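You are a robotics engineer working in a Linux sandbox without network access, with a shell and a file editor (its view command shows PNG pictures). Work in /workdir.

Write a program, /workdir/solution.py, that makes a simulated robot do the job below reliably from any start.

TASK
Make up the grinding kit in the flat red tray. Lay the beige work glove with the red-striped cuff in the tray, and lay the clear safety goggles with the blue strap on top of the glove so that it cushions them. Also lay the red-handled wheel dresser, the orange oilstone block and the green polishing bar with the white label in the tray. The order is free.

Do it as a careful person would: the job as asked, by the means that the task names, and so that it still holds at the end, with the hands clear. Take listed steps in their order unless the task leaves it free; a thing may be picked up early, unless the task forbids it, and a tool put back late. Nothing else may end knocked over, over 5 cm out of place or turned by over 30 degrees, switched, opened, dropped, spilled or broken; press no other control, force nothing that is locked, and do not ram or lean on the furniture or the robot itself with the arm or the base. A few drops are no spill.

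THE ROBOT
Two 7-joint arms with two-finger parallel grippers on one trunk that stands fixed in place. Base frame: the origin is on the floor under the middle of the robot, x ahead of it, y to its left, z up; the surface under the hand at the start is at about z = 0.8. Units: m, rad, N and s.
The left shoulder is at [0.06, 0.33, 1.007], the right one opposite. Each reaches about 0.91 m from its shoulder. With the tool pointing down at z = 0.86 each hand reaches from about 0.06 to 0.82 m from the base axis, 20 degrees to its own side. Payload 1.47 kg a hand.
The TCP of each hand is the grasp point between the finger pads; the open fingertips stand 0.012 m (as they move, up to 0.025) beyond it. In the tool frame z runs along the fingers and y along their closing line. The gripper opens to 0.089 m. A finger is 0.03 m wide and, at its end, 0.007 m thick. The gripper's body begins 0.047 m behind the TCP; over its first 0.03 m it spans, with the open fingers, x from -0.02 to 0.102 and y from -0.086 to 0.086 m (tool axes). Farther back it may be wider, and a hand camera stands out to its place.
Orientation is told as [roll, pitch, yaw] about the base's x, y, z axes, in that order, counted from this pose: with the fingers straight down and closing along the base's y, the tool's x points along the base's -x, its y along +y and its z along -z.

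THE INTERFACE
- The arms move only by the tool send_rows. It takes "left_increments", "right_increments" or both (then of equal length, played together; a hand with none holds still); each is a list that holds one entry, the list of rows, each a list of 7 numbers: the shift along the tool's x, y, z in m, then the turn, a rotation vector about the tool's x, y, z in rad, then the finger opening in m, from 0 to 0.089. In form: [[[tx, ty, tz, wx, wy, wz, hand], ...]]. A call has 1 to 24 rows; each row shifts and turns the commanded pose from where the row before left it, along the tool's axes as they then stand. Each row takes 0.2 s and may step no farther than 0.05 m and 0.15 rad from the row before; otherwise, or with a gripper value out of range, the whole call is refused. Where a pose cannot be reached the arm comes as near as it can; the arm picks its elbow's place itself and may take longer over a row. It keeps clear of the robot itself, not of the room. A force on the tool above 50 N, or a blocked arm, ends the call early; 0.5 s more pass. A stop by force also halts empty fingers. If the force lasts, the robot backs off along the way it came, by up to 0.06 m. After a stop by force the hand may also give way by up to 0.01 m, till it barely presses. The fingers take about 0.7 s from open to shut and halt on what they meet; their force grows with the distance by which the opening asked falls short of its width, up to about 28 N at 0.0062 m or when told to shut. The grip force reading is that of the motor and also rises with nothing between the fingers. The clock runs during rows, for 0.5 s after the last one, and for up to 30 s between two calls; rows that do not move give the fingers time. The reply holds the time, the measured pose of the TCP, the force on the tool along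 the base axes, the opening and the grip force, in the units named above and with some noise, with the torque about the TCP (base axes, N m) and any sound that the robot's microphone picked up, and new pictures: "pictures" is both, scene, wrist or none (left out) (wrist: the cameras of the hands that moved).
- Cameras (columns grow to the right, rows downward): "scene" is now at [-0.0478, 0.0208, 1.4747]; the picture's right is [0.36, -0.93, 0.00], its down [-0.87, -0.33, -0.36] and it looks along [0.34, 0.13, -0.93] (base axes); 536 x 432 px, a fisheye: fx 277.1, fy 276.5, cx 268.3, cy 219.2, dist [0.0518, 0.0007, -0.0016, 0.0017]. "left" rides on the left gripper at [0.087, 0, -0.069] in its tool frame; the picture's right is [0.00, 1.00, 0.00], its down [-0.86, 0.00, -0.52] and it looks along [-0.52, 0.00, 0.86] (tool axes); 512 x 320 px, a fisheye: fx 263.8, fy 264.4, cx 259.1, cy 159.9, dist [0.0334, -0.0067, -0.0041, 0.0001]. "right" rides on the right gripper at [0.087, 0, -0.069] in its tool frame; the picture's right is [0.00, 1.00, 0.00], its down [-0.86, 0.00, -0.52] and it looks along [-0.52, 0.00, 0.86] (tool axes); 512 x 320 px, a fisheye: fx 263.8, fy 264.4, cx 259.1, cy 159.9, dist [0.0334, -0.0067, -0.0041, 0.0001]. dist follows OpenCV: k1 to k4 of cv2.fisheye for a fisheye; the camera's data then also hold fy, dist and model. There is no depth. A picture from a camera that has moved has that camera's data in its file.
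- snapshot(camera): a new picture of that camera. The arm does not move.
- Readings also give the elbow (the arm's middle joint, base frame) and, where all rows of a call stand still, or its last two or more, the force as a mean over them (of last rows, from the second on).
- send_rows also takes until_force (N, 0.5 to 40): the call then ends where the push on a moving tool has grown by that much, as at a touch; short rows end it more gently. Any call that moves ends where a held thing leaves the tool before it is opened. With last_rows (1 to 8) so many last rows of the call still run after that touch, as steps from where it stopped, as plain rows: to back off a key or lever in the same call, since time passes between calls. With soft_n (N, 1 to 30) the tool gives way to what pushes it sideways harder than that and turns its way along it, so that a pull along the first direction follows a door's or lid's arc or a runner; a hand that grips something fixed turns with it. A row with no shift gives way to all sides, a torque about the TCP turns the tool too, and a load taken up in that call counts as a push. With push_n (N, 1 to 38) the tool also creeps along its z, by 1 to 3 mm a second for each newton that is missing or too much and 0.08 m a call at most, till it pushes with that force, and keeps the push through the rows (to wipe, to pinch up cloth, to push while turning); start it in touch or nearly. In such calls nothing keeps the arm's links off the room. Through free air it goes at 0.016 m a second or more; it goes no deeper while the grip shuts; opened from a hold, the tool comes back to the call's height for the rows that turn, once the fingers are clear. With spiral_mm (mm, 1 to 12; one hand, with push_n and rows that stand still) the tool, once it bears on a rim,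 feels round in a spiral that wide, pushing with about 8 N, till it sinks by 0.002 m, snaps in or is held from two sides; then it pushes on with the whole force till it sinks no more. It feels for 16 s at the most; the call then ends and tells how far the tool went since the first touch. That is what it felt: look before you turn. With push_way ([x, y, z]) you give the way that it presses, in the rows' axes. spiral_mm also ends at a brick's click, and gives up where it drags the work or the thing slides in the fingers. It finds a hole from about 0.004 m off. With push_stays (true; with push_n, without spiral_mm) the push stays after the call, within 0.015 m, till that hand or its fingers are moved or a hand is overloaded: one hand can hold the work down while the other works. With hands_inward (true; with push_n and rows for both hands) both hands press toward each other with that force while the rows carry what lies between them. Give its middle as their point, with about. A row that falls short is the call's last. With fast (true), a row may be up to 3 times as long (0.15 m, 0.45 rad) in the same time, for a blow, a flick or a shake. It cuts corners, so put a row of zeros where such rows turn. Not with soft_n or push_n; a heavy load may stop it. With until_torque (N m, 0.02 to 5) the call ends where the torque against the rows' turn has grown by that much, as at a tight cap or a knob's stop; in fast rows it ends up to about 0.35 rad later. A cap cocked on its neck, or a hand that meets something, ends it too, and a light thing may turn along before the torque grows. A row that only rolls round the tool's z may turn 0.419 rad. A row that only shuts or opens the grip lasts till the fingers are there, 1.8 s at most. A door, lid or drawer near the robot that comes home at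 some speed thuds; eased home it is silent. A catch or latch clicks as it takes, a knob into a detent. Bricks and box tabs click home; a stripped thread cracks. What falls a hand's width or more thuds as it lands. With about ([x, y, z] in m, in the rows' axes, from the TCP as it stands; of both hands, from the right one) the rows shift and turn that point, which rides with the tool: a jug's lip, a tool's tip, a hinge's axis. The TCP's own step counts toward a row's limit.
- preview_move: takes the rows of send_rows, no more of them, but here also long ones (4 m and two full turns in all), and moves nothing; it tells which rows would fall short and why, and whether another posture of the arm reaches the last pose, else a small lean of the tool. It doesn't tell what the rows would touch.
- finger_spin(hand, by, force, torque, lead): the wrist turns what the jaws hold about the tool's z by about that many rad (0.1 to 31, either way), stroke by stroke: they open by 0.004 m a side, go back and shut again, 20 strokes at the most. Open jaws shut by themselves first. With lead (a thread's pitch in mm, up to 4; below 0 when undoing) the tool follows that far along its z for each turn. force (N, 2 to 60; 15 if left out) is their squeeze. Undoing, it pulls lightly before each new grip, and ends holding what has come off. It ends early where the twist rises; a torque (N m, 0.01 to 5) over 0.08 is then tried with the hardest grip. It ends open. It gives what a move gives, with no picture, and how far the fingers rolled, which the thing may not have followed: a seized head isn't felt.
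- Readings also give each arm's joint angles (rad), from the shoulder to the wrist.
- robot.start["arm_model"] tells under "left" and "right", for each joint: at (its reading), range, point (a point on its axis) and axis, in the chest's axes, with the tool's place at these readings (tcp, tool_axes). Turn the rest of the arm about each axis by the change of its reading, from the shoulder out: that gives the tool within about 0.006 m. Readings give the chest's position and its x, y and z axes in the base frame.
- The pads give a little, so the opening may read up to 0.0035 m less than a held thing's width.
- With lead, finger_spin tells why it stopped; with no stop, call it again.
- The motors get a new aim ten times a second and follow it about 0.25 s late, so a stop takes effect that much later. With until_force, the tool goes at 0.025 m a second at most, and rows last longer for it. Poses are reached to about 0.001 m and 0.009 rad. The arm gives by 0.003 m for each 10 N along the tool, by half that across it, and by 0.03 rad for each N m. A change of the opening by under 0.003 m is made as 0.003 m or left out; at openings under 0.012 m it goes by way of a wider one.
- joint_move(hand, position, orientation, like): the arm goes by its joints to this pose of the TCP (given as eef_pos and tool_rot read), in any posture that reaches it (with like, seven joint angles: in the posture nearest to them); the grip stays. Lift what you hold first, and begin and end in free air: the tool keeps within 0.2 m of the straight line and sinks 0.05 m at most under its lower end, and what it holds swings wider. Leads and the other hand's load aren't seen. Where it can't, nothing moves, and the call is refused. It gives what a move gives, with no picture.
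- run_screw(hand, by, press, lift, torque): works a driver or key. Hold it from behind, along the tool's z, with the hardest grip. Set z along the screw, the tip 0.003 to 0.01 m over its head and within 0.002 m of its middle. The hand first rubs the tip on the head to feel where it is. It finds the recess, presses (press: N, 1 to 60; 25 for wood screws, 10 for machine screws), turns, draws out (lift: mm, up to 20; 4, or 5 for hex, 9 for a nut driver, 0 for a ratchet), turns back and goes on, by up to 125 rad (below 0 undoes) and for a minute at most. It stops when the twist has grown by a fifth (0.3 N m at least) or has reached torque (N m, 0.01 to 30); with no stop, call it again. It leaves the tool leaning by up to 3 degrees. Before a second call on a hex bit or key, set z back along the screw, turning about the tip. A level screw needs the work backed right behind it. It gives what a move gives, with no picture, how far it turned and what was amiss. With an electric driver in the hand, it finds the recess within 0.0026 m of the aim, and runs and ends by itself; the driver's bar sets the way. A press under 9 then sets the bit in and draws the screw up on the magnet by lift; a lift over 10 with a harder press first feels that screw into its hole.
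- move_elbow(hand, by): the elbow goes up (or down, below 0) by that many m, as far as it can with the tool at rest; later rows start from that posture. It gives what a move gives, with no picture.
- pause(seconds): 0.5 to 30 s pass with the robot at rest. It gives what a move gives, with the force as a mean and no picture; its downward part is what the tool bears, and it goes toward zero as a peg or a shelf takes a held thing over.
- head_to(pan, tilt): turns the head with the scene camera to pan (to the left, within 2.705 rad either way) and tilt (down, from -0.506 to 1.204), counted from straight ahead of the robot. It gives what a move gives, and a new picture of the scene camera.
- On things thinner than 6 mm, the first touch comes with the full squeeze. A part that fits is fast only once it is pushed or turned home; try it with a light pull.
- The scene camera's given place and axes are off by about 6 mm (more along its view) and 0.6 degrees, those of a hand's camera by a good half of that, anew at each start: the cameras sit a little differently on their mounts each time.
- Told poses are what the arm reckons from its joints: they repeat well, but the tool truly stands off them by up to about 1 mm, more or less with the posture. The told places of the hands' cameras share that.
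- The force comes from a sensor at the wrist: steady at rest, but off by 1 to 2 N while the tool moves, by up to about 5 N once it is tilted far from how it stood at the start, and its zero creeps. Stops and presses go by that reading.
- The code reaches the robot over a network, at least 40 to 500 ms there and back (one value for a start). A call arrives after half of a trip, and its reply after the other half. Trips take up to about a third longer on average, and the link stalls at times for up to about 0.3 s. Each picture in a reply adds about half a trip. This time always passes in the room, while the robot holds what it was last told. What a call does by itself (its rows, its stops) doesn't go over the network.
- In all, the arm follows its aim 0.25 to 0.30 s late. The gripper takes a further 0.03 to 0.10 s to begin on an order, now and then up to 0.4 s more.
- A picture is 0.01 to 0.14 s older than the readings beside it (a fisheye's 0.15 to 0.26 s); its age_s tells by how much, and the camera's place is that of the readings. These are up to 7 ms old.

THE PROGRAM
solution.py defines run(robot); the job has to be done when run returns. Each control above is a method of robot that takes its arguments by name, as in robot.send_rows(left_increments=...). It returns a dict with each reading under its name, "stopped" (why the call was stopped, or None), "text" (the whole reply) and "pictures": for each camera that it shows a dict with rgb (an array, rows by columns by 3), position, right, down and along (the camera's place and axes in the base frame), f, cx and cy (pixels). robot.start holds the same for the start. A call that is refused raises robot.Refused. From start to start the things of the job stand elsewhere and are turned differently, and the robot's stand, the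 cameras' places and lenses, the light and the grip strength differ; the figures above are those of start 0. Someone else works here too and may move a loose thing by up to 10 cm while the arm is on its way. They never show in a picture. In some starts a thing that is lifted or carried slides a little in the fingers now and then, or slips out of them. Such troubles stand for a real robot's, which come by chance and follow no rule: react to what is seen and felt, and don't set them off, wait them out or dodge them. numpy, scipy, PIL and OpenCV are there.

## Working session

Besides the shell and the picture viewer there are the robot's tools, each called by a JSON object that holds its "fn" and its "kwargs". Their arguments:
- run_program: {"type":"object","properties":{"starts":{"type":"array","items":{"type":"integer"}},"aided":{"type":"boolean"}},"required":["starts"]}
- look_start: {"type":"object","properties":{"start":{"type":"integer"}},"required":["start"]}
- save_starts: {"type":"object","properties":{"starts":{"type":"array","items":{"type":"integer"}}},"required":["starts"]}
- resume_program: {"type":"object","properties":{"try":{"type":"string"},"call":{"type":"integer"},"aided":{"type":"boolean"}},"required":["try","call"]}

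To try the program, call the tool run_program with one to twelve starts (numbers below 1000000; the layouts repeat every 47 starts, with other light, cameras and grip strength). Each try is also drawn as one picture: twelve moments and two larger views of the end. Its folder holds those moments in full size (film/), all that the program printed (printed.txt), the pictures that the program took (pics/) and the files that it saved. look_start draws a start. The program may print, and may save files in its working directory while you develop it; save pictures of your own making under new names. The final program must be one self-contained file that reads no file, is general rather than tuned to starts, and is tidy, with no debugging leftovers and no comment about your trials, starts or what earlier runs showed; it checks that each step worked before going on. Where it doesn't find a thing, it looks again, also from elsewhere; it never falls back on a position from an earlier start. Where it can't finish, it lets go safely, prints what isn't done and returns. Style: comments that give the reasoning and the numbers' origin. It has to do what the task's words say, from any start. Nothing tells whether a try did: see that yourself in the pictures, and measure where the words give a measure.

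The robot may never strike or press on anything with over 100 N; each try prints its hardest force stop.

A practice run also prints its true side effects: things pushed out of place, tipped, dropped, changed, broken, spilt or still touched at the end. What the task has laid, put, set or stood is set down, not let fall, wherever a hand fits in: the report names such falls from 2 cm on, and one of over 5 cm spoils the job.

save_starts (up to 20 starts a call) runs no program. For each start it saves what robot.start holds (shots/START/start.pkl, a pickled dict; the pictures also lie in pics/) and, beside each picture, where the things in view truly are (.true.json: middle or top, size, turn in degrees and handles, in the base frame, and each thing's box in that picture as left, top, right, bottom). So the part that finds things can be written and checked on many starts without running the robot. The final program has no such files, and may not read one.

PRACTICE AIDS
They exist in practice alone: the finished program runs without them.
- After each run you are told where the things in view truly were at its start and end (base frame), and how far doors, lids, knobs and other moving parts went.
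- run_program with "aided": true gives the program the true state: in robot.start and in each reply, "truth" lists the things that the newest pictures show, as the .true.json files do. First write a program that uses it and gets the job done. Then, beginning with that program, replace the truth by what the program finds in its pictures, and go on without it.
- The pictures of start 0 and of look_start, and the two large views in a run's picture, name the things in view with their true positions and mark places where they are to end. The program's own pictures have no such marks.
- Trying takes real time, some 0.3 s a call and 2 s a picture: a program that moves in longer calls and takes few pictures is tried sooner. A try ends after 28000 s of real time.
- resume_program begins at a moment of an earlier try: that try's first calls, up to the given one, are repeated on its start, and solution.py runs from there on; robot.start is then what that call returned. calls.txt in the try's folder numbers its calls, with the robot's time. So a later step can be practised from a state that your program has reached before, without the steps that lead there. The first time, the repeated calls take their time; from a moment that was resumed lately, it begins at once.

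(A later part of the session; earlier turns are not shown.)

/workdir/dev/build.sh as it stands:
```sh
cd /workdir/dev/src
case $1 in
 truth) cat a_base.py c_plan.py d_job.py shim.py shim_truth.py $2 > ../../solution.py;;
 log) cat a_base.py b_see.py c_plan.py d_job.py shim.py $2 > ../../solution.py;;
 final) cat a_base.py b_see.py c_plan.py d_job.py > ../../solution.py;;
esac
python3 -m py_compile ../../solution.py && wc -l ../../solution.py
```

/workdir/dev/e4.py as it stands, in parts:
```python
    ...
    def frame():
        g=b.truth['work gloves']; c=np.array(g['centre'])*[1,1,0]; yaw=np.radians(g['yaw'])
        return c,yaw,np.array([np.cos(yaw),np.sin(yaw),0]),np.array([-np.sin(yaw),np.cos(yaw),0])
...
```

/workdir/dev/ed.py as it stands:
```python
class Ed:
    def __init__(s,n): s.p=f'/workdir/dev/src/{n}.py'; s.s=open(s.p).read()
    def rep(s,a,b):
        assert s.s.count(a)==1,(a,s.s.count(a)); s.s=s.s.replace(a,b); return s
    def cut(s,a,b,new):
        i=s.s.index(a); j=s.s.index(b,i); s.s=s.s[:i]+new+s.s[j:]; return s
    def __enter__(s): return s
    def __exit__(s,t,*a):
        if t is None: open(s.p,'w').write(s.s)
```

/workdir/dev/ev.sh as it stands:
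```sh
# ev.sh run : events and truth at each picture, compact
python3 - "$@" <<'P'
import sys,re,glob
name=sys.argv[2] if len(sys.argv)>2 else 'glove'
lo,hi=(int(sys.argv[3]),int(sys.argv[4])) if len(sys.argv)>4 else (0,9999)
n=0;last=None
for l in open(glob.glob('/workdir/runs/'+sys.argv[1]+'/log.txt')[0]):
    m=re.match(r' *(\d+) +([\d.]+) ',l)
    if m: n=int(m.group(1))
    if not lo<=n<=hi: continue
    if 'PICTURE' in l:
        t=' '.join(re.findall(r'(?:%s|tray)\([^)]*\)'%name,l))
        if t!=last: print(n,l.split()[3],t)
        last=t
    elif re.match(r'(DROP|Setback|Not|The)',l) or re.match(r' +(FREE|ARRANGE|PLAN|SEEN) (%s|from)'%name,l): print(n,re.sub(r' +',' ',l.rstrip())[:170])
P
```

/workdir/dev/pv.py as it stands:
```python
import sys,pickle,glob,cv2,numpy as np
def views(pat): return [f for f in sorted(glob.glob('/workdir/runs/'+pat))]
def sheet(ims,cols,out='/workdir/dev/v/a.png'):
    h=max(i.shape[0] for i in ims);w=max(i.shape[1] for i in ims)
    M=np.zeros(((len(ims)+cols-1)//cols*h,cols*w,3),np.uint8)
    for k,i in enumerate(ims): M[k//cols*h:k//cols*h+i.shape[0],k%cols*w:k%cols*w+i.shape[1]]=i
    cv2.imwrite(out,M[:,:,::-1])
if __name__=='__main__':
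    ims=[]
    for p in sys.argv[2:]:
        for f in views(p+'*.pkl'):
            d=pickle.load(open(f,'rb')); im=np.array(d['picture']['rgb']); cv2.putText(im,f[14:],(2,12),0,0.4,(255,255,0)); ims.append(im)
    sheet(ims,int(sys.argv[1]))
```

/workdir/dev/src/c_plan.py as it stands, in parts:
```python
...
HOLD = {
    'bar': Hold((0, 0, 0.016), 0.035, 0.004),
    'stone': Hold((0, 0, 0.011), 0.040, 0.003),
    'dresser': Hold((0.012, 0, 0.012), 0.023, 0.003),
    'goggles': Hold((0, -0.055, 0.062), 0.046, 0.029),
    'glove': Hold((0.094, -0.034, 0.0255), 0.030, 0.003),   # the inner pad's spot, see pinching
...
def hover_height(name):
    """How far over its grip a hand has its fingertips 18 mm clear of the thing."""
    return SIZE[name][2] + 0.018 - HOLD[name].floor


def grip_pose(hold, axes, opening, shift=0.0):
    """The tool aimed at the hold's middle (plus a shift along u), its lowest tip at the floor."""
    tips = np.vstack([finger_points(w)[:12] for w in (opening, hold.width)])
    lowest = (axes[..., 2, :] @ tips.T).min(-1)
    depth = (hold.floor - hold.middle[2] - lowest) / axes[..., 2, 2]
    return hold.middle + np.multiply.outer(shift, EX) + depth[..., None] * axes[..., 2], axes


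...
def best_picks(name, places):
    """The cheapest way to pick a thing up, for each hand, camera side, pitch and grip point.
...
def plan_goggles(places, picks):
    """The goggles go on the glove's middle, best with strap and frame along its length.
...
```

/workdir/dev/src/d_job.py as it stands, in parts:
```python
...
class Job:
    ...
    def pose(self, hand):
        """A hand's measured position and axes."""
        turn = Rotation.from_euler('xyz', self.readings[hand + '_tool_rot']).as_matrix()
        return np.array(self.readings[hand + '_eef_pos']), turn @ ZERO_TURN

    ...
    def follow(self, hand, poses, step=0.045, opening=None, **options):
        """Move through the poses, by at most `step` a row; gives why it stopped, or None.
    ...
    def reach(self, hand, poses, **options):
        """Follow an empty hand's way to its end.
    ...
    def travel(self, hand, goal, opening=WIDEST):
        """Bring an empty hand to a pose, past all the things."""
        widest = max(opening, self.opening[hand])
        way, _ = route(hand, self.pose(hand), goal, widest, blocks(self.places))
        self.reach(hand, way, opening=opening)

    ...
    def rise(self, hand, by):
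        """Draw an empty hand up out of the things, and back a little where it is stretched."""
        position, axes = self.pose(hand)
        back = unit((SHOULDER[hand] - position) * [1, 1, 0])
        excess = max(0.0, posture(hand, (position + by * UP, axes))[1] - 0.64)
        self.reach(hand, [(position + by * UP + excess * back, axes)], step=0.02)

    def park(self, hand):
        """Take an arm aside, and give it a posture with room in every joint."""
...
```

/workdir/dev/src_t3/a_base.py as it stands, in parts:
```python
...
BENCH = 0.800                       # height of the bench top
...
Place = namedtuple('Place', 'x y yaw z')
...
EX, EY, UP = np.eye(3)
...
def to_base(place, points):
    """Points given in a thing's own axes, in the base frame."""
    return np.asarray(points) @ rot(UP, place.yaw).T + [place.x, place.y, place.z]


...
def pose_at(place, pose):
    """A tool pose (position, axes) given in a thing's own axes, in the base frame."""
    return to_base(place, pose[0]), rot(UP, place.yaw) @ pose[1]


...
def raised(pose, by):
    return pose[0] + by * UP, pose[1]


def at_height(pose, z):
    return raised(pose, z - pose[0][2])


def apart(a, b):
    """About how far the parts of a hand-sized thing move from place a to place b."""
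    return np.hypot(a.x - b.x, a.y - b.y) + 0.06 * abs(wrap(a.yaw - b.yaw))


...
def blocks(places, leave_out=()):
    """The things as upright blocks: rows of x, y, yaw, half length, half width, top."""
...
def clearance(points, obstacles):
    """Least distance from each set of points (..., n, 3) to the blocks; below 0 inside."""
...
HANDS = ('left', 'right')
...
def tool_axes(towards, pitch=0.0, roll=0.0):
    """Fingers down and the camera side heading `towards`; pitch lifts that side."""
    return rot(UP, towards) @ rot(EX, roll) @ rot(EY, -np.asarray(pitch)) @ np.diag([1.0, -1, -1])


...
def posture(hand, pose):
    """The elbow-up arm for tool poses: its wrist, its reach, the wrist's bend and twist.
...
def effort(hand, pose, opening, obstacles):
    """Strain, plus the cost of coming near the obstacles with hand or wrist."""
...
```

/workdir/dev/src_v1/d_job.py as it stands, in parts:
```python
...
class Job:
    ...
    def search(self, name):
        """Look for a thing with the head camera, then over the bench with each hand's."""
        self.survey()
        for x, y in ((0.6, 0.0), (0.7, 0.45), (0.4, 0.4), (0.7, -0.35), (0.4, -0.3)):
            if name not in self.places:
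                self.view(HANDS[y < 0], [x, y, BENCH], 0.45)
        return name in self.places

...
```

```bash
cd /workdir && for r in runs/060_*; do n=$(bash dev/ev.sh $(basename $r) goggles | awk '/DROP/{print $1; exit}'); bash dev/ev.sh $(basename $r) goggles $n 999 | grep "DROP\|goggles(" | sed -E 's/ tray\([^)]*\)//' | head -2 | cut -c1-100 | tr '\n' ' '; echo; done; awk '$1>=443 && $1<=447' runs/060_start178/log.txt | cut -c1-140;  grep -A3 "^44[456] " runs/060_start178/log.txt | grep TEXT
```

```text
129 DROP goggles [0.616 0.109 0.912] ([0.68, 0.144, 0.837], -74.0, 1, [0.799, 0.876]) 137 right goggles(0.680 0.144 -74 z0.799-0.876 t1) 
130 DROP goggles [ 0.782 -0.092 0.917] ([0.809, -0.046, 0.866], -29.0, 1, [0.828, 0.905]) 138 right goggles(0.809 -0.046 -29 z0.828-0.905 t1) 
133 DROP goggles [ 0.431 -0.044 0.914] ([0.375, -0.029, 0.86], 106.0, 22, [0.784, 0.935]) 140 right goggles(0.375 -0.029 106 z0.784-0.935 t22) 
125 DROP goggles [0.448 0.022 0.906] ([0.501, 0.023, 0.866], -86.0, 1, [0.828, 0.905]) 133 right goggles(0.501 0.023 -86 z0.828-0.905 t1) 
152 DROP goggles [0.671 0.04 0.911] ([0.729, 0.054, 0.847], -79.0, 15, [0.789, 0.905]) 160 right goggles(0.729 0.054 -79 z0.789-0.905 t15) 
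444 DROP goggles [0.771 0.148 0.911] ([0.771, 0.097, 0.865], -179.0, 6, [0.819, 0.912]) 452 right goggles(0.763 0.165 -180 z0.789-0.969 t67) 
201 DROP goggles [0.706 0.049 0.912] ([0.695, 0.01, 0.85], -175.0, 12, [0.796, 0.904]) 209 right goggles(0.695 0.010 -175 z0.796-0.904 t12) 
124 DROP goggles [0.723 0.165 0.914] ([0.727, 0.112, 0.866], 177.0, 1, [0.828, 0.905]) 132 right goggles(0.727 0.112 177 z0.828-0.905 t1) 
124 DROP goggles [0.702 0.063 0.913] ([0.697, 0.01, 0.866], 177.0, 1, [0.828, 0.905]) 132 right goggles(0.697 0.010 177 z0.828-0.905 t1) 
141 DROP goggles [0.706 0.161 0.911] ([0.706, 0.11, 0.865], 178.0, 3, [0.822, 0.909]) 149 right goggles(0.706 0.110 178 z0.822-0.909 t3) 
139 DROP goggles [ 0.633 -0.01 0.91 ] ([0.686, 0.0, 0.865], -81.0, 3, [0.822, 0.908]) 147 right goggles(0.686 0.000 -81 z0.822-0.908 t3) 
168 DROP goggles [0.764 0.206 0.917] ([0.69, 0.341, 0.837], 57.0, 1, [0.799, 0.876]) 176 right goggles(0.690 0.341 57 z0.799-0.876 t1) 
443 1062.4 l _carry<move_thing<put        n19  p [0.7707, 0.148, 0.9109] r [-0.0, 0.45, 3.09] F [1.2, 1.2, -1.4] w 0.0484 q [-0.0, 0.7, 0.4,
444 1063.6 l set_fingers<_carry<move_thing n1   p [0.7707, 0.1479, 0.9113] r [-0.0, 0.45, 3.1] F [1.3, 1.1, -0.5] w 0.0607 q [-0.0, 0.7, 0.4
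446 1071.7 l reach<travel<park            n24  p [0.197, 0.6029, 1.1103] r [0.0, 0.02, -1.99] F [-0.1, 0.1, 0.3] w 0.0888 q [-0.7, -0.6, -0.
447 1073.0 l reach<travel<park            n2   p [0.1722, 0.6227, 1.119] r [0.0, -0.0, -1.94] F [-0.2, 0.1, 0.5] w 0.0888 q [-0.7, -0.6, -0.
```

```bash
cd /workdir/dev && cp -r src src_tipped && cp src_t3/{a_base,b_see,c_plan,d_job}.py src/ && python3 - <<'P'
from ed import Ed
with Ed('d_job') as e:
    e.rep("""            if by_rows:
                self.travel(hand, goal)
""","""            try:
                if by_rows:
                    self.travel(hand, goal)
            except Setback:     # rows cannot undo a bad posture, but they can still go up
                self.follow(hand, [at_height(self.pose(hand), goal[0][2])])
""")
    e.rep('''        """After a setback: set down whatever a hand still holds, and get the hands clear."""''',
          '''        """After a setback: set down whatever a hand still holds, and park the arms afresh."""''')
    e.rep("""            for _ in range(3):
                if self.pose(hand)[0][2] < BENCH + 0.1:
                    self.follow(hand, [at_height(self.pose(hand), BENCH + 0.11)], step=0.02)
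""","""            # Straight up first: the fingers may be astride the goggles, which stand up to
            # 135 mm high on the rim, and the tips reach 25 mm below the TCP.
            with contextlib.suppress(Setback):
                self.rise(hand, max(BENCH + 0.16 - self.pose(hand)[0][2], 0))
            self.park(hand)
""")
P
printf '\nSEED=1; DROPS=dict(goggles=1,stone=1)\n' > x30.py
cd /workdir && diff dev/src_t3/d_job.py dev/src/d_job.py; bash dev/build.sh log "../x16.py ../x30.py"
```

```text
138,139c138,142
<             if by_rows:
<                 self.travel(hand, goal)
---
>             try:
>                 if by_rows:
>                     self.travel(hand, goal)
>             except Setback:     # rows cannot undo a bad posture, but they can still go up
>                 self.follow(hand, [at_height(self.pose(hand), goal[0][2])])
542c545
<         """After a setback: set down whatever a hand still holds, and get the hands clear."""
---
>         """After a setback: set down whatever a hand still holds, and park the arms afresh."""
549,551c552,556
<             for _ in range(3):
<                 if self.pose(hand)[0][2] < BENCH + 0.1:
<                     self.follow(hand, [at_height(self.pose(hand), BENCH + 0.11)], step=0.02)
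---
>             # Straight up first: the fingers may be astride the goggles, which stand up to
>             # 135 mm high on the rim, and the tips reach 25 mm below the TCP.
>             with contextlib.suppress(Setback):
>                 self.rise(hand, max(BENCH + 0.16 - self.pose(hand)[0][2], 0))
>             self.park(hand)
1828 ../../solution.py
```

{"fn": "run_program", "kwargs": {"starts": [165,168,175,177,178,182], "aided": true}}

```text
start 165: the program ran to its end; ended at 371 s after 177 calls; force stops 0; side effects: none; picture: runs/066_start165/film.png
truly, at the start (base frame, m): work gloves middle [0.566, 0.494, 0.813], turned -99.0 degrees; tray top [0.73, -0.05, 0.802], turned -88.0 degrees; safety goggles middle [0.812, 0.406, 0.837], turned 174.0 degrees; wheel dresser middle [0.604, -0.343, 0.812], turned -43.0 degrees; oilstone middle [0.766, -0.352, 0.81], turned -81.0 degrees; polishing bar middle [0.69, 0.243, 0.815], turned -111.0 degrees; red tray middle [0.73, -0.05, 0.812], turned -88.0 degrees
truly, at the end (base frame, m): work gloves middle [0.77, 0.003, 0.816], turned 90.0 degrees; tray top [0.73, -0.05, 0.802], turned -88.0 degrees; safety goggles middle [0.784, -0.005, 0.866], turned -176.0 degrees; wheel dresser middle [0.695, -0.198, 0.815], turned 2.0 degrees; oilstone middle [0.64, -0.078, 0.813], turned -88.0 degrees; polishing bar middle [0.636, 0.068, 0.818], turned -88.0 degrees
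The kit is made up.

start 168: the program ran to its end; ended at 442 s after 224 calls; force stops 0; side effects: safety goggles was let fall 3 cm into its place; picture: runs/066_start168/film.png
truly, at the start (base frame, m): work gloves middle [0.459, 0.388, 0.813], turned 28.0 degrees; tray top [0.636, 0.009, 0.802], turned -92.0 degrees; safety goggles middle [0.743, 0.521, 0.837], turned 175.0 degrees; wheel dresser middle [0.362, -0.222, 0.812], turned -42.0 degrees; oilstone middle [0.755, -0.322, 0.81], turned 12.0 degrees; polishing bar middle [0.714, 0.352, 0.815], turned 20.0 degrees; red tray middle [0.636, 0.009, 0.812], turned -92.0 degrees
truly, at the end (base frame, m): work gloves middle [0.681, -0.039, 0.816], turned 87.0 degrees; tray top [0.636, 0.009, 0.802], turned -92.0 degrees; safety goggles middle [0.72, 0.2, 0.857], turned -173.0 degrees; wheel dresser middle [0.553, -0.088, 0.815], turned -92.0 degrees; oilstone middle [0.558, 0.108, 0.813], turned 88.0 degrees; polishing bar middle [0.689, 0.151, 0.818], turned -2.0 degrees
Setback: there is no way to grip or to slide the goggles
Setback: there is no way to grip or to slide the goggles
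Setback: there is no way to grip or to slide the goggles
Setback: there is no way to grip or to slide the goggles

start 175: the program ran to its end; ended at 490 s after 214 calls; force stops 0; side effects: none; picture: runs/066_start175/film.png
truly, at the start (base frame, m): work gloves middle [0.308, 0.165, 0.813], turned -121.0 degrees; tray top [0.397, -0.176, 0.802], turned -2.0 degrees; safety goggles middle [0.655, 0.566, 0.837], turned 177.0 degrees; wheel dresser middle [0.46, -0.58, 0.812], turned -172.0 degrees; oilstone middle [0.614, -0.452, 0.81], turned -10.0 degrees; polishing bar middle [0.522, 0.191, 0.815], turned 160.0 degrees; red tray middle [0.397, -0.176, 0.812], turned -2.0 degrees
truly, at the end (base frame, m): work gloves middle [0.355, -0.122, 0.816], turned -3.0 degrees; tray top [0.397, -0.176, 0.802], turned -2.0 degrees; safety goggles middle [0.343, -0.125, 0.866], turned 89.0 degrees; wheel dresser middle [0.351, -0.264, 0.815], turned 179.0 degrees; oilstone middle [0.513, -0.268, 0.813], turned -2.0 degrees; polishing bar middle [0.543, -0.118, 0.818], turned 88.0 degrees; spindle oil aerosol can middle [0.5, 0.636, 0.92], turned 60.0 degrees
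The kit is made up.

start 177: the program ran to its end; ended at 574 s after 265 calls; force stops 0; side effects: none; picture: runs/066_start177/film.png
truly, at the start (base frame, m): work gloves middle [0.513, 0.274, 0.813], turned -92.0 degrees; tray top [0.667, -0.134, 0.802], turned 170.0 degrees; safety goggles middle [0.715, 0.325, 0.837], turned -63.0 degrees; wheel dresser middle [0.726, -0.442, 0.812], turned 92.0 degrees; oilstone middle [0.636, -0.442, 0.81], turned -53.0 degrees; polishing bar middle [0.916, 0.32, 0.815], turned -83.0 degrees; red tray middle [0.667, -0.134, 0.812], turned 170.0 degrees
truly, at the end (base frame, m): work gloves middle [0.715, -0.107, 0.816], turned 168.0 degrees; tray top [0.667, -0.134, 0.802], turned 170.0 degrees; safety goggles middle [0.729, 0.098, 0.837], turned -85.0 degrees; wheel dresser middle [0.699, -0.23, 0.815], turned 170.0 degrees; oilstone middle [0.537, -0.202, 0.813], turned -10.0 degrees; polishing bar middle [0.534, -0.056, 0.818], turned -99.0 degrees
Setback: there is no way to grip or to slide the goggles
Setback: there is no way to grip or to slide the goggles
Setback: there is no way to grip or to slide the goggles
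Setback: there is no way to grip or to slide the goggles

start 178: the program ran to its end; ended at 699 s after 297 calls; force stops 0; side effects: stone tipped; picture: runs/066_start178/film.png
truly, at the start (base frame, m): work gloves middle [0.418, 0.303, 0.813], turned 90.0 degrees; tray top [0.704, -0.066, 0.802], turned -90.0 degrees; safety goggles middle [0.803, 0.463, 0.837], turned 172.0 degrees; wheel dresser middle [0.464, -0.21, 0.812], turned 144.0 degrees; oilstone middle [0.776, -0.368, 0.81], turned 179.0 degrees; polishing bar middle [0.714, 0.298, 0.815], turned 20.0 degrees; red tray middle [0.704, -0.066, 0.812], turned -90.0 degrees
truly, at the end (base frame, m): work gloves middle [0.744, -0.013, 0.816], turned 90.0 degrees; tray top [0.703, -0.066, 0.802], turned -90.0 degrees; safety goggles middle [0.753, -0.022, 0.866], turned -175.0 degrees; wheel dresser middle [0.622, -0.162, 0.815], turned 90.0 degrees; oilstone middle [0.75, -0.212, 0.813], turned -180.0 degrees; polishing bar middle [0.612, 0.004, 0.818], turned -90.0 degrees
Setback: the glove slipped out of the fingers
The kit is made up.

start 182: the program ran to its end; ended at 438 s after 199 calls; force stops 0; side effects: none; picture: runs/066_start182/film.png
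truly, at the start (base frame, m): work gloves middle [0.54, 0.287, 0.813], turned 11.0 degrees; tray top [0.654, -0.05, 0.802], turned -88.0 degrees; safety goggles middle [0.686, 0.538, 0.837], turned 153.0 degrees; wheel dresser middle [0.67, -0.33, 0.812], turned 157.0 degrees; oilstone middle [0.898, -0.209, 0.81], turned -68.0 degrees; polishing bar middle [0.848, 0.305, 0.815], turned 56.0 degrees; red tray middle [0.654, -0.05, 0.812], turned -88.0 degrees
truly, at the end (base frame, m): work gloves middle [0.694, 0.006, 0.816], turned 90.0 degrees; tray top [0.654, -0.05, 0.802], turned -88.0 degrees; safety goggles middle [0.705, -0.004, 0.866], turned -177.0 degrees; wheel dresser middle [0.686, -0.193, 0.815], turned -178.0 degrees; oilstone middle [0.57, -0.172, 0.813], turned -87.0 degrees; polishing bar middle [0.561, 0.067, 0.818], turned 93.0 degrees
The kit is made up.
```

```bash
cd /workdir && for s in 168 177; do r=066_start$s; n=$(bash dev/ev.sh $r goggles | awk '/DROP goggles/{print $1; exit}'); bash dev/ev.sh $r goggles $n 999 | sed -E 's/ tray\([^)]*\)//' | cut -c1-130 | head -13; done; a=$(ls runs/066_start168/view_*left.pkl | tail -1 | sed 's/runs.//;s/.pkl//'); b=$(ls runs/066_start177/view_*left.pkl | tail -1| sed 's/runs.//;s/.pkl//'); echo $a $b; python3 dev/pv.py 2 $a $b
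```

```text
156 DROP goggles [0.716 0.251 0.911] ([0.72, 0.2, 0.857], -173.0, 17, [0.788, 0.926])
156 Setback: .
165 left goggles(0.720 0.200 -173 z0.788-0.926 t17)
165  PLAN goggles [0.716 0.251 0. 0.8 ] left cost 2.1 open 0.076 pick [0.3 0.15 0. ] hold [0.3 0.08 0. ] at [ 0.001 -0.055 0.058] 
168  SEEN goggles 0.719 0.180 -158 z0.802 shown 0.91 match 0.55 doubt 4 moved 236
171  SEEN goggles 0.720 0.189 -175 z0.802 shown 1.00 match 0.65 doubt 4 moved 27
171  PLAN goggles NONE [ 0.72 0.189 -3.056 0.832]
174  FREE goggles [ 0.72 0.188 -3.04 0.832] None (0.0s)
174 Setback: there is no way to grip or to slide the goggles
183  SEEN goggles 0.718 0.169 -160 z0.802 shown 1.00 match 0.68 doubt 7 moved 33
183  PLAN goggles NONE [ 0.718 0.169 -2.791 0.832]
186  SEEN goggles 0.716 0.190 -178 z0.802 shown 1.00 match 0.57 doubt 4 moved 40
186  PLAN goggles NONE [ 0.716 0.19 -3.101 0.832]
183 DROP goggles [0.667 0.058 0.912] ([0.729, 0.098, 0.837], -85.0, 1, [0.799, 0.876])
183 Setback: .
192 right goggles(0.729 0.098 -85 z0.799-0.876 t1)
192  PLAN goggles [0.667 0.058 0. 0.8 ] right cost 2.1 open 0.076 pick [0.3 0.15 0. ] hold [0.3 0.08 0. ] at [ 0.001 -0.055 0.058]
196  SEEN goggles 0.727 0.099 -85 z0.800 shown 0.94 match 0.95 doubt 3 moved 160
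199  PLAN goggles NONE [ 0.728 0.098 -1.47 0.825]
206  FREE goggles [ 0.729 0.097 -1.504 0.825] None (0.1s)
206 Setback: there is no way to grip or to slide the goggles
217  PLAN goggles NONE [ 0.73 0.098 -1.513 0.825]
221  PLAN goggles NONE [ 0.73 0.098 -1.502 0.825]
224  FREE goggles [ 0.73 0.098 -1.503 0.825] None (0.1s)
224 Setback: there is no way to grip or to slide the goggles
235  PLAN goggles NONE [ 0.73 0.098 -1.51 0.825]
066_start168/view_219_left 066_start177/view_260_left
```

View /workdir/dev/v/a.png

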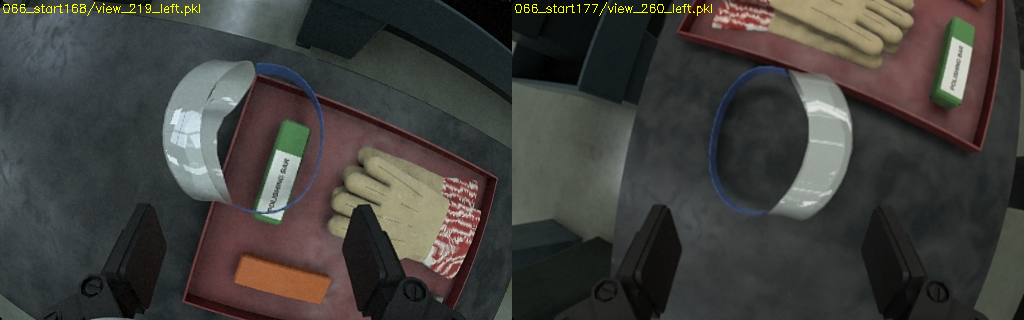

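```bash
cd /workdir/dev && cat > gp.py <<'P'
import sys,pickle,numpy as np
S={}
exec(''.join(open('/workdir/dev/src/'+f).read() for f in ('a_base.py','b_see.py','c_plan.py')),S); globals().update(S)
np.set_printoptions(precision=3,suppress=True,linewidth=200)
def load(f): return {k:Place(*v) for k,v in pickle.load(open('/workdir/runs/'+f+'.pkl','rb'))['places'].items()}
if __name__=='__main__':
  for f in ('066_start168/view_174_left','066_start177/view_206_left'):
    pl=load(f); print({k:np.array(v) for k,v in pl.items() if k in('goggles','tray','glove')})
    for z in (pl['goggles'].z,0.8):
        p={**pl,'goggles':pl['goggles']._replace(z=z)}; picks=best_picks('goggles',p)
        print(z,[(q.hand,round(q.cost,1)) for q in picks],plan_goggles(p,picks) and plan_goggles(p,picks).cost)
    hold=HOLD['goggles']; ob=blocks(pl,['goggles'])
    for hand in HANDS:
      for tw in (0,np.pi):
        for pitch in (0,0.3,0.6):
          out=[]
          for roll in (-0.3,0,0.3):
            op=0.089; g=pose_at(pl['goggles'],grip_pose(hold,tool_axes(tw,pitch,roll),op)); h=raised(g,hover_height('goggles'))
            out.append('r%.3f/%.3f b%.2f t%.2f e%.0f'%(posture(hand,g)[1],posture(hand,h)[1],*posture(hand,g)[2:],min(99,effort(hand,g,op,ob))))
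          if hand=='left' or '177' in f: print(hand,round(tw,1),pitch,' | '.join(out))
P
ls ../runs/066_start168/view_174* ../runs/066_start177/view_206*; python3 gp.py
```

```text
../runs/066_start168/view_174_left.pkl
../runs/066_start177/view_206_left.pkl
{'tray': array([0.637, 0.009, 1.529, 0.8  ]), 'glove': array([ 0.685, -0.046,  1.526,  0.802]), 'goggles': array([ 0.72 ,  0.189, -3.056,  0.832])}
0.8320000000000001 [] None
0.8 [] None
left 0 0 r0.619/0.635 b1.38 t-2.76 e99 | r0.598/0.615 b1.19 t-2.92 e99 | r0.587/0.603 b1.14 t3.13 e99
left 0 0.3 r0.694/0.710 b1.93 t-2.84 e99 | r0.673/0.689 b1.85 t-2.94 e99 | r0.663/0.679 b1.82 t-3.06 e99
left 0 0.6 r0.764/0.778 b2.17 t-2.82 e99 | r0.743/0.757 b2.11 t-2.94 e99 | r0.738/0.751 b2.09 t-3.06 e99
left 3.1 0 r0.587/0.603 b1.14 t-0.01 e99 | r0.598/0.615 b1.19 t0.22 e99 | r0.619/0.635 b1.38 t0.38 e99
left 3.1 0.3 r0.516/0.530 b0.63 t-0.08 e99 | r0.528/0.544 b0.68 t0.31 e99 | r0.548/0.563 b0.89 t0.56 e99
left 3.1 0.6 r0.452/0.462 b0.09 t0.17 e99 | r0.468/0.479 b0.20 t0.40 e99 | r0.493/0.501 b0.51 t0.93 e99
{'tray': array([ 0.668, -0.133,  2.978,  0.8  ]), 'glove': array([ 0.721, -0.098,  2.941,  0.802]), 'goggles': array([ 0.728,  0.098, -1.47 ,  0.825])}
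0.8250000000000001 [] None
0.8 [] None
left 0 0 r0.664/0.680 b1.83 t-1.13 e99 | r0.594/0.610 b1.17 t-1.10 e99 | r0.530/0.545 b0.72 t-0.92 e99
left 0 0.3 r0.631/0.646 b1.52 t-1.25 e99 | r0.564/0.579 b0.97 t-1.36 e99 | r0.500/0.514 b0.51 t-1.41 e99
left 0 0.6 r0.600/0.612 b1.33 t-1.45 e99 | r0.545/0.555 b0.92 t-1.70 e99 | r0.496/0.503 b0.56 t-2.02 e99
left 3.1 0 r0.530/0.545 b0.72 t2.22 e99 | r0.594/0.610 b1.17 t2.04 e99 | r0.664/0.680 b1.83 t2.01 e99
left 3.1 0.3 r0.572/0.587 b1.07 t2.44 e99 | r0.630/0.646 b1.49 t2.17 e99 | r0.698/0.714 b1.95 t2.02 e99
left 3.1 0.6 r0.619/0.631 b1.47 t2.50 e99 | r0.666/0.679 b1.86 t2.17 e99 | r0.727/0.740 b2.06 t2.01 e99
right 0 0 r0.748/0.762 b1.80 t-2.04 e99 | r0.679/0.693 b1.52 t-2.07 e99 | r0.616/0.629 b0.96 t-2.20 e99
right 0 0.3 r0.784/0.798 b1.93 t-2.05 e99 | r0.717/0.730 b1.69 t-2.15 e99 | r0.657/0.670 b1.46 t-2.29 e99
right 0 0.6 r0.815/0.826 b2.05 t-2.03 e99 | r0.754/0.766 b1.85 t-2.18 e99 | r0.705/0.716 b1.68 t-2.37 e99
right 3.1 0 r0.616/0.629 b0.96 t0.94 e99 | r0.679/0.693 b1.52 t1.07 e99 | r0.748/0.762 b1.80 t1.10 e99
right 3.1 0.3 r0.584/0.596 b0.68 t1.28 e99 | r0.646/0.659 b1.30 t1.21 e99 | r0.712/0.725 b1.68 t1.14 e99
right 3.1 0.6 r0.571/0.578 b0.64 t1.81 e99 | r0.621/0.630 b1.07 t1.50 e99 | r0.675/0.686 b1.56 t1.22 e99
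```

```bash
cd /workdir/dev && python3 - <<'P'
from gp import *
for f in ('066_start168/view_174_left','066_start177/view_206_left'):
    print({k:np.array(v) for k,v in load(f).items() if k not in('tray','glove')})
P
for s in 168 177; do grep -n "SEEN can\|^DROP goggles" ../runs/066_start$s/log.txt | head -6; done; echo; grep -c "SEEN can" ../runs/06[01]_*/log.txt | tr '\n' ' ' | sed 's/..\/runs\///g;s/\/log.txt//g'; echo; grep -h "SEEN can" ../runs/06[01]_*/log.txt ../runs/054_*/log.txt | awk '{printf "%s,%s sh%s m%s d%s; ", $3,$4,$8,$10,$12}'
```

```text
{'bar': array([ 0.689,  0.152, -0.045,  0.802]), 'stone': array([0.557, 0.109, 1.524, 0.802]), 'dresser': array([ 0.554, -0.084, -1.601,  0.802]), 'goggles': array([ 0.72 ,  0.189, -3.056,  0.832]), 'can': array([ 0.716,  0.236, -0.011,  0.8  ])}
{'can': array([0.686, 0.07 , 0.035, 0.8  ]), 'bar': array([ 0.531, -0.056,  1.408,  0.802]), 'stone': array([ 0.535, -0.2  , -0.165,  0.802]), 'dresser': array([ 0.7  , -0.228,  2.97 ,  0.802]), 'goggles': array([ 0.728,  0.098, -1.47 ,  0.825])}
194:DROP goggles [0.716 0.251 0.911] ([0.72, 0.2, 0.857], -173.0, 17, [0.788, 0.926])
207:      SEEN can 0.716 0.236 -1 z0.800 shown 0.94 match 0.68 doubt 5 moved -1
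10:      SEEN can 0.754 0.698 -4 z0.800 shown 1.00 match 0.86 doubt 23 moved -1
45:      SEEN can 0.756 0.661 -3 z0.800 shown 0.38 match 0.74 doubt 18 moved 38
108:      SEEN can 0.760 0.665 -6 z0.800 shown 0.36 match 0.74 doubt 10 moved 9
247:DROP goggles [0.667 0.058 0.912] ([0.729, 0.098, 0.837], -85.0, 1, [0.799, 0.876])
261:      SEEN can 0.686 0.070 2 z0.800 shown 0.79 match 0.61 doubt 5 moved 607
283:      SEEN can 0.683 0.079 7 z0.800 shown 1.00 match 0.37 doubt 10 moved 14

060_start173:5 060_start174:4 060_start175:4 060_start176:0 060_start177:4 060_start178:0 060_start179:2 060_start180:0 060_start181:1 060_start182:2 060_start183:3 060_start184:5 061_start118:0 061_start119:2 061_start120:3 061_start121:0 061_start122:2 061_start123:3 061_start124:0 061_start125:1 061_start126:5 061_start127:4 061_start128:2 061_start129:2 
0.613,0.815 sh1.00 m0.86 d23; 0.606,0.780 sh0.33 m0.93 d15; 0.598,0.788 sh1.00 m0.82 d6; 0.604,0.781 sh0.62 m0.94 d9; 0.613,0.815 sh1.00 m0.90 d23; 0.778,0.741 sh1.00 m0.82 d25; 0.762,0.712 sh0.37 m0.75 d16; 0.759,0.722 sh1.00 m0.81 d6; 0.778,0.740 sh1.00 m0.84 d25; 0.501,0.630 sh1.00 m0.80 d18; 0.500,0.640 sh1.00 m0.81 d6; 0.413,-0.041 sh0.85 m0.68 d5; 0.501,0.630 sh1.00 m0.80 d18; 0.756,0.699 sh1.00 m0.85 d24; 0.756,0.662 sh0.36 m0.76 d18; 0.759,0.666 sh0.35 m0.73 d10; 0.755,0.699 sh1.00 m0.87 d24; 0.640,0.623 sh1.00 m0.86 d20; 0.645,0.621 sh0.46 m0.97 d7; 0.644,0.713 sh1.00 m0.83 d22; 0.655,0.785 sh1.00 m0.83 d23; 0.653,0.769 sh1.00 m0.79 d6; 0.664,0.718 sh1.00 m0.87 d22; 0.649,0.710 sh1.00 m0.79 d6; 0.653,0.705 sh0.61 m1.00 d5; 0.756,0.729 sh1.00 m0.79 d24; 0.739,0.724 sh1.00 m0.78 d6; 0.744,0.720 sh0.55 m0.90 d6; 0.738,0.723 sh1.00 m0.81 d7; 0.744,0.720 sh0.57 m0.88 d6; 0.594,0.773 sh1.00 m0.87 d22; 0.603,0.776 sh1.00 m0.84 d6; 0.747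,0.680 sh1.00 m0.87 d23; 0.744,0.673 sh1.00 m0.77 d6; 0.747,0.668 sh0.57 m0.91 d7; 0.698,0.727 sh1.00 m0.88 d23; 0.706,0.719 sh0.38 m1.00 d9; 0.579,0.788 sh1.00 m0.91 d22; 0.565,0.772 sh1.00 m0.82 d6; 0.570,0.770 sh0.54 m0.88 d9; 0.547,0.653 sh1.00 m0.84 d19; 0.589,0.783 sh1.00 m0.90 d22; 0.593,0.790 sh1.00 m0.85 d6; 0.600,0.784 sh0.46 m1.01 d9; 0.600,0.785 sh0.48 m1.02 d9; 0.600,0.786 sh0.33 m0.97 d7; 0.742,0.703 sh1.00 m0.85 d23; 0.761,0.717 sh0.57 m0.74 d15; 0.757,0.723 sh1.00 m0.85 d6; 0.742,0.703 sh1.00 m0.87 d23; 0.512,0.637 sh1.00 m0.88 d18; 0.499,0.636 sh1.00 m0.84 d6; 0.685,0.793 sh1.00 m0.85 d24; 0.681,0.772 sh1.00 m0.83 d6; 0.603,0.839 sh1.00 m0.89 d24; 0.586,0.849 sh0.31 m0.54 d19; 0.602,0.822 sh0.34 m1.02 d24; 0.593,0.832 sh1.00 m0.83 d6; 0.602,0.830 sh0.49 m0.84 d11; 0.644,0.738 sh1.00 m0.82 d22; 0.641,0.760 sh0.29 m0.88 d34; 0.733,0.690 sh1.00 m0.85 d23; 0.717,0.670 sh0.58 m0.76 d9; 0.734,0.668 sh1.00 m0.91 d22; 0.141,-0.271 sh0.73 m0.60 d12; 0.734,0.668 sh1.00 m0.91 d22; 0.704,0.736 sh1.00 m0.81 d23; 0.687,0.721 sh1.00 m0.85 d6; 0.690,0.716 sh0.49 m0.94 d7; 0.704,0.736 sh1.00 m0.83 d23; 0.580,0.709 sh1.00 m0.84 d20; 0.730,0.711 sh1.00 m0.81 d23; 0.730,0.722 sh1.00 m0.76 d6; 
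```

```bash
cd /workdir && python3 - <<'P'
import glob,re,numpy as np
true=[]
for f in sorted(glob.glob('runs/0[4-6]*/log.txt')):
    g=None;where=''
    for l in open(f):
        if 'PICTURE' in l: where=' '.join(l.split()[3:5])
        m=re.search(r'(?:SEEN|PLAN) goggles (?:NONE )?\[? *(-?[\d.]+) +(-?[\d.]+)',l)
        if m: g=np.array(m.groups(),float)
        m=re.search(r'SEEN can (\S+) (\S+) .*shown (\S+) match (\S+) doubt (\S+) moved (\S+)',l)
        if m:
            x,y,sh,ma,d,mv=map(float,m.groups()); dist=np.hypot(x-g[0],y-g[1]) if g is not None else 9
            if y<0.58 or mv>120 and y<0.6 or y>0.9: print(f[5:-8],where,x,y,sh,ma,d,mv,'to goggles %.3f'%dist)
            else: true.append((dist,ma if mv<0 else 1))
true=np.array(true); print(len(true),np.sort(true[:,0])[:5].round(3),np.sort(true[:,1])[:5])
P
```

```text
041_start27 scene overview<survey<attempt 0.171 -0.221 1.0 0.6 10.0 -1.0 to goggles 0.954
041_start27 left view<calibrate<attempt 0.164 -0.251 0.33 0.93 19.0 40.0 to goggles 0.982
041_start27 left view<calibrate<attempt 0.185 -0.273 0.28 0.58 23.0 55.0 to goggles 0.967
041_start27 right view<approach<put 0.199 -0.135 1.0 0.43 10.0 107.0 to goggles 0.849
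041_start27 scene overview<survey<attempt 0.171 -0.221 1.0 0.6 10.0 105.0 to goggles 0.935
041_start30 right view<calibrate<attempt 0.146 0.264 0.72 0.62 13.0 717.0 to goggles 0.502
041_start30 right view<calibrate<attempt 0.148 0.23 0.5 0.57 17.0 34.0 to goggles 0.521
041_start30 left view<calibrate<attempt 0.114 0.249 0.36 0.72 13.0 40.0 to goggles 0.518
043_start67 right view<calibrate<attempt 0.972 0.492 0.73 0.63 24.0 508.0 to goggles 0.211
046_start48 scene overview<survey<attempt 0.175 -0.224 1.0 0.61 10.0 -1.0 to goggles 0.884
046_start58 right view<inspect<put 0.963 0.56 1.0 0.61 21.0 335.0 to goggles 0.288
047_start171 right view<calibrate<attempt 0.146 0.264 0.71 0.62 13.0 697.0 to goggles 0.490
047_start171 right view<calibrate<attempt 0.143 0.229 0.49 0.58 17.0 41.0 to goggles 0.513
047_start171 left view<inspect<approach 0.172 0.307 0.51 0.59 13.0 48.0 to goggles 0.444
047_start171 left view<inspect<review 0.169 0.338 0.28 0.62 19.0 32.0 to goggles 0.430
054_start145 right view<inspect<review 0.141 -0.271 0.73 0.6 12.0 1137.0 to goggles 1.005
059_start41 scene overview<survey<attempt 0.609 0.041 1.0 0.7 14.0 -1.0 to goggles 0.504
060_start175 right view<inspect<approach 0.413 -0.041 0.85 0.68 5.0 696.0 to goggles 0.018
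066_start168 left view<inspect<approach 0.716 0.236 0.94 0.68 5.0 -1.0 to goggles 0.056
066_start175 left view<inspect<approach 0.607 0.471 0.81 0.67 5.0 210.0 to goggles 0.050
066_start177 right view<inspect<approach 0.686 0.07 0.79 0.61 5.0 607.0 to goggles 0.050
066_start177 left view<approach<put 0.683 0.079 1.0 0.37 10.0 14.0 to goggles 0.049
066_start177 left view<approach<put 0.684 0.079 1.0 0.35 10.0 12.0 to goggles 0.050
066_start177 left view<approach<put 0.684 0.078 1.0 0.37 10.0 13.0 to goggles 0.050
066_start178 scene overview<survey<attempt 0.645 0.018 1.0 0.69 15.0 -1.0 to goggles 0.114
066_start182 scene overview<survey<attempt 0.606 0.041 1.0 0.71 14.0 -1.0 to goggles 0.110
239 [0.084 0.143 0.145 0.147 0.156] [0.64 0.64 0.7  0.74 0.76]
```

```bash
cd /workdir && python3 - <<'P'
import glob,re,numpy as np
for f in sorted(glob.glob('runs/0[4-6]*/log.txt')):
    L=[];where=''
    for l in open(f):
        if 'PICTURE' in l: where=l.split()[0]+l.split()[3][0]
        m=re.search(r'SEEN can (\S+) (\S+) .*shown (\S+) match (\S+) doubt (\S+) moved (\S+)',l)
        if m: L.append((where,*map(float,m.groups())))
    if any(y>0.58 and (mv<0 or mv>60) and ma<0.77 for w,x,y,sh,ma,d,mv in L): print(f[5:-8],' '.join('%s(%.2f,%.2f s%.1f m%.2f)'%l[:5] for l in L[:6]))
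P
```

```text
040_start103 138l(0.81,0.77 s0.7 m0.76)
041_start29 5s(0.53,0.72 s1.0 m0.64) 116l(0.56,0.78 s1.0 m0.84) 120l(0.57,0.77 s0.5 m0.86)
042_start106 5s(0.63,0.68 s1.0 m0.70) 115l(0.70,0.72 s1.0 m0.80) 118l(0.71,0.72 s0.7 m0.88)
042_start112 5s(0.63,0.79 s1.0 m0.76) 116l(0.65,0.80 s1.0 m0.83)
043_start72 144r(0.60,0.83 s1.0 m0.74) 196s(0.62,0.80 s1.0 m0.64) 217s(0.59,0.76 s1.0 m0.85)
043_start76 5s(0.52,0.71 s1.0 m0.64) 155l(0.57,0.77 s1.0 m0.85) 158l(0.57,0.77 s0.6 m0.89)
066_start175 5s(0.50,0.63 s1.0 m0.80) 144l(0.50,0.64 s1.0 m0.81) 166l(0.50,0.64 s1.0 m0.81) 169l(0.61,0.47 s0.8 m0.67) 191l(0.50,0.64 s1.0 m0.69) 194l(0.50,0.64 s0.5 m0.81)
```

```bash
cd /workdir/dev && python3 - <<'P'
from ed import Ed
with Ed('d_job') as e:
    e.rep('''    def believe(self, name, sighting):
''','''    def is_the_can(self, sighting):
        """Whether a sighting is the can, and no other pale, round thing like the goggles' frame.

        The can does not stand in the tray or in another thing.  Nobody moves it by much
        over 0.1 m, so a far leap takes a better match than the 0.7 that look-alikes reach.
        """
        place = sighting.place
        return (place.z == BENCH
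                and clearance(to_base(place, [0 * UP]), blocks(self.places, ['can'])) > 0
                and (sighting.match > 0.75 or apart(self.places.get('can', place), place) < 0.15))

    def believe(self, name, sighting):
''')
    e.rep("""            if sighting:
                seen.add(name)
""","""            if sighting and (name != 'can' or self.is_the_can(sighting)):
                seen.add(name)
""")
P
printf '\nSEED=1; DROPS=dict(goggles=2)\n' > x30.py
cd /workdir && bash dev/build.sh log "../x16.py ../x30.py"
```

```text
1839 ../../solution.py
```

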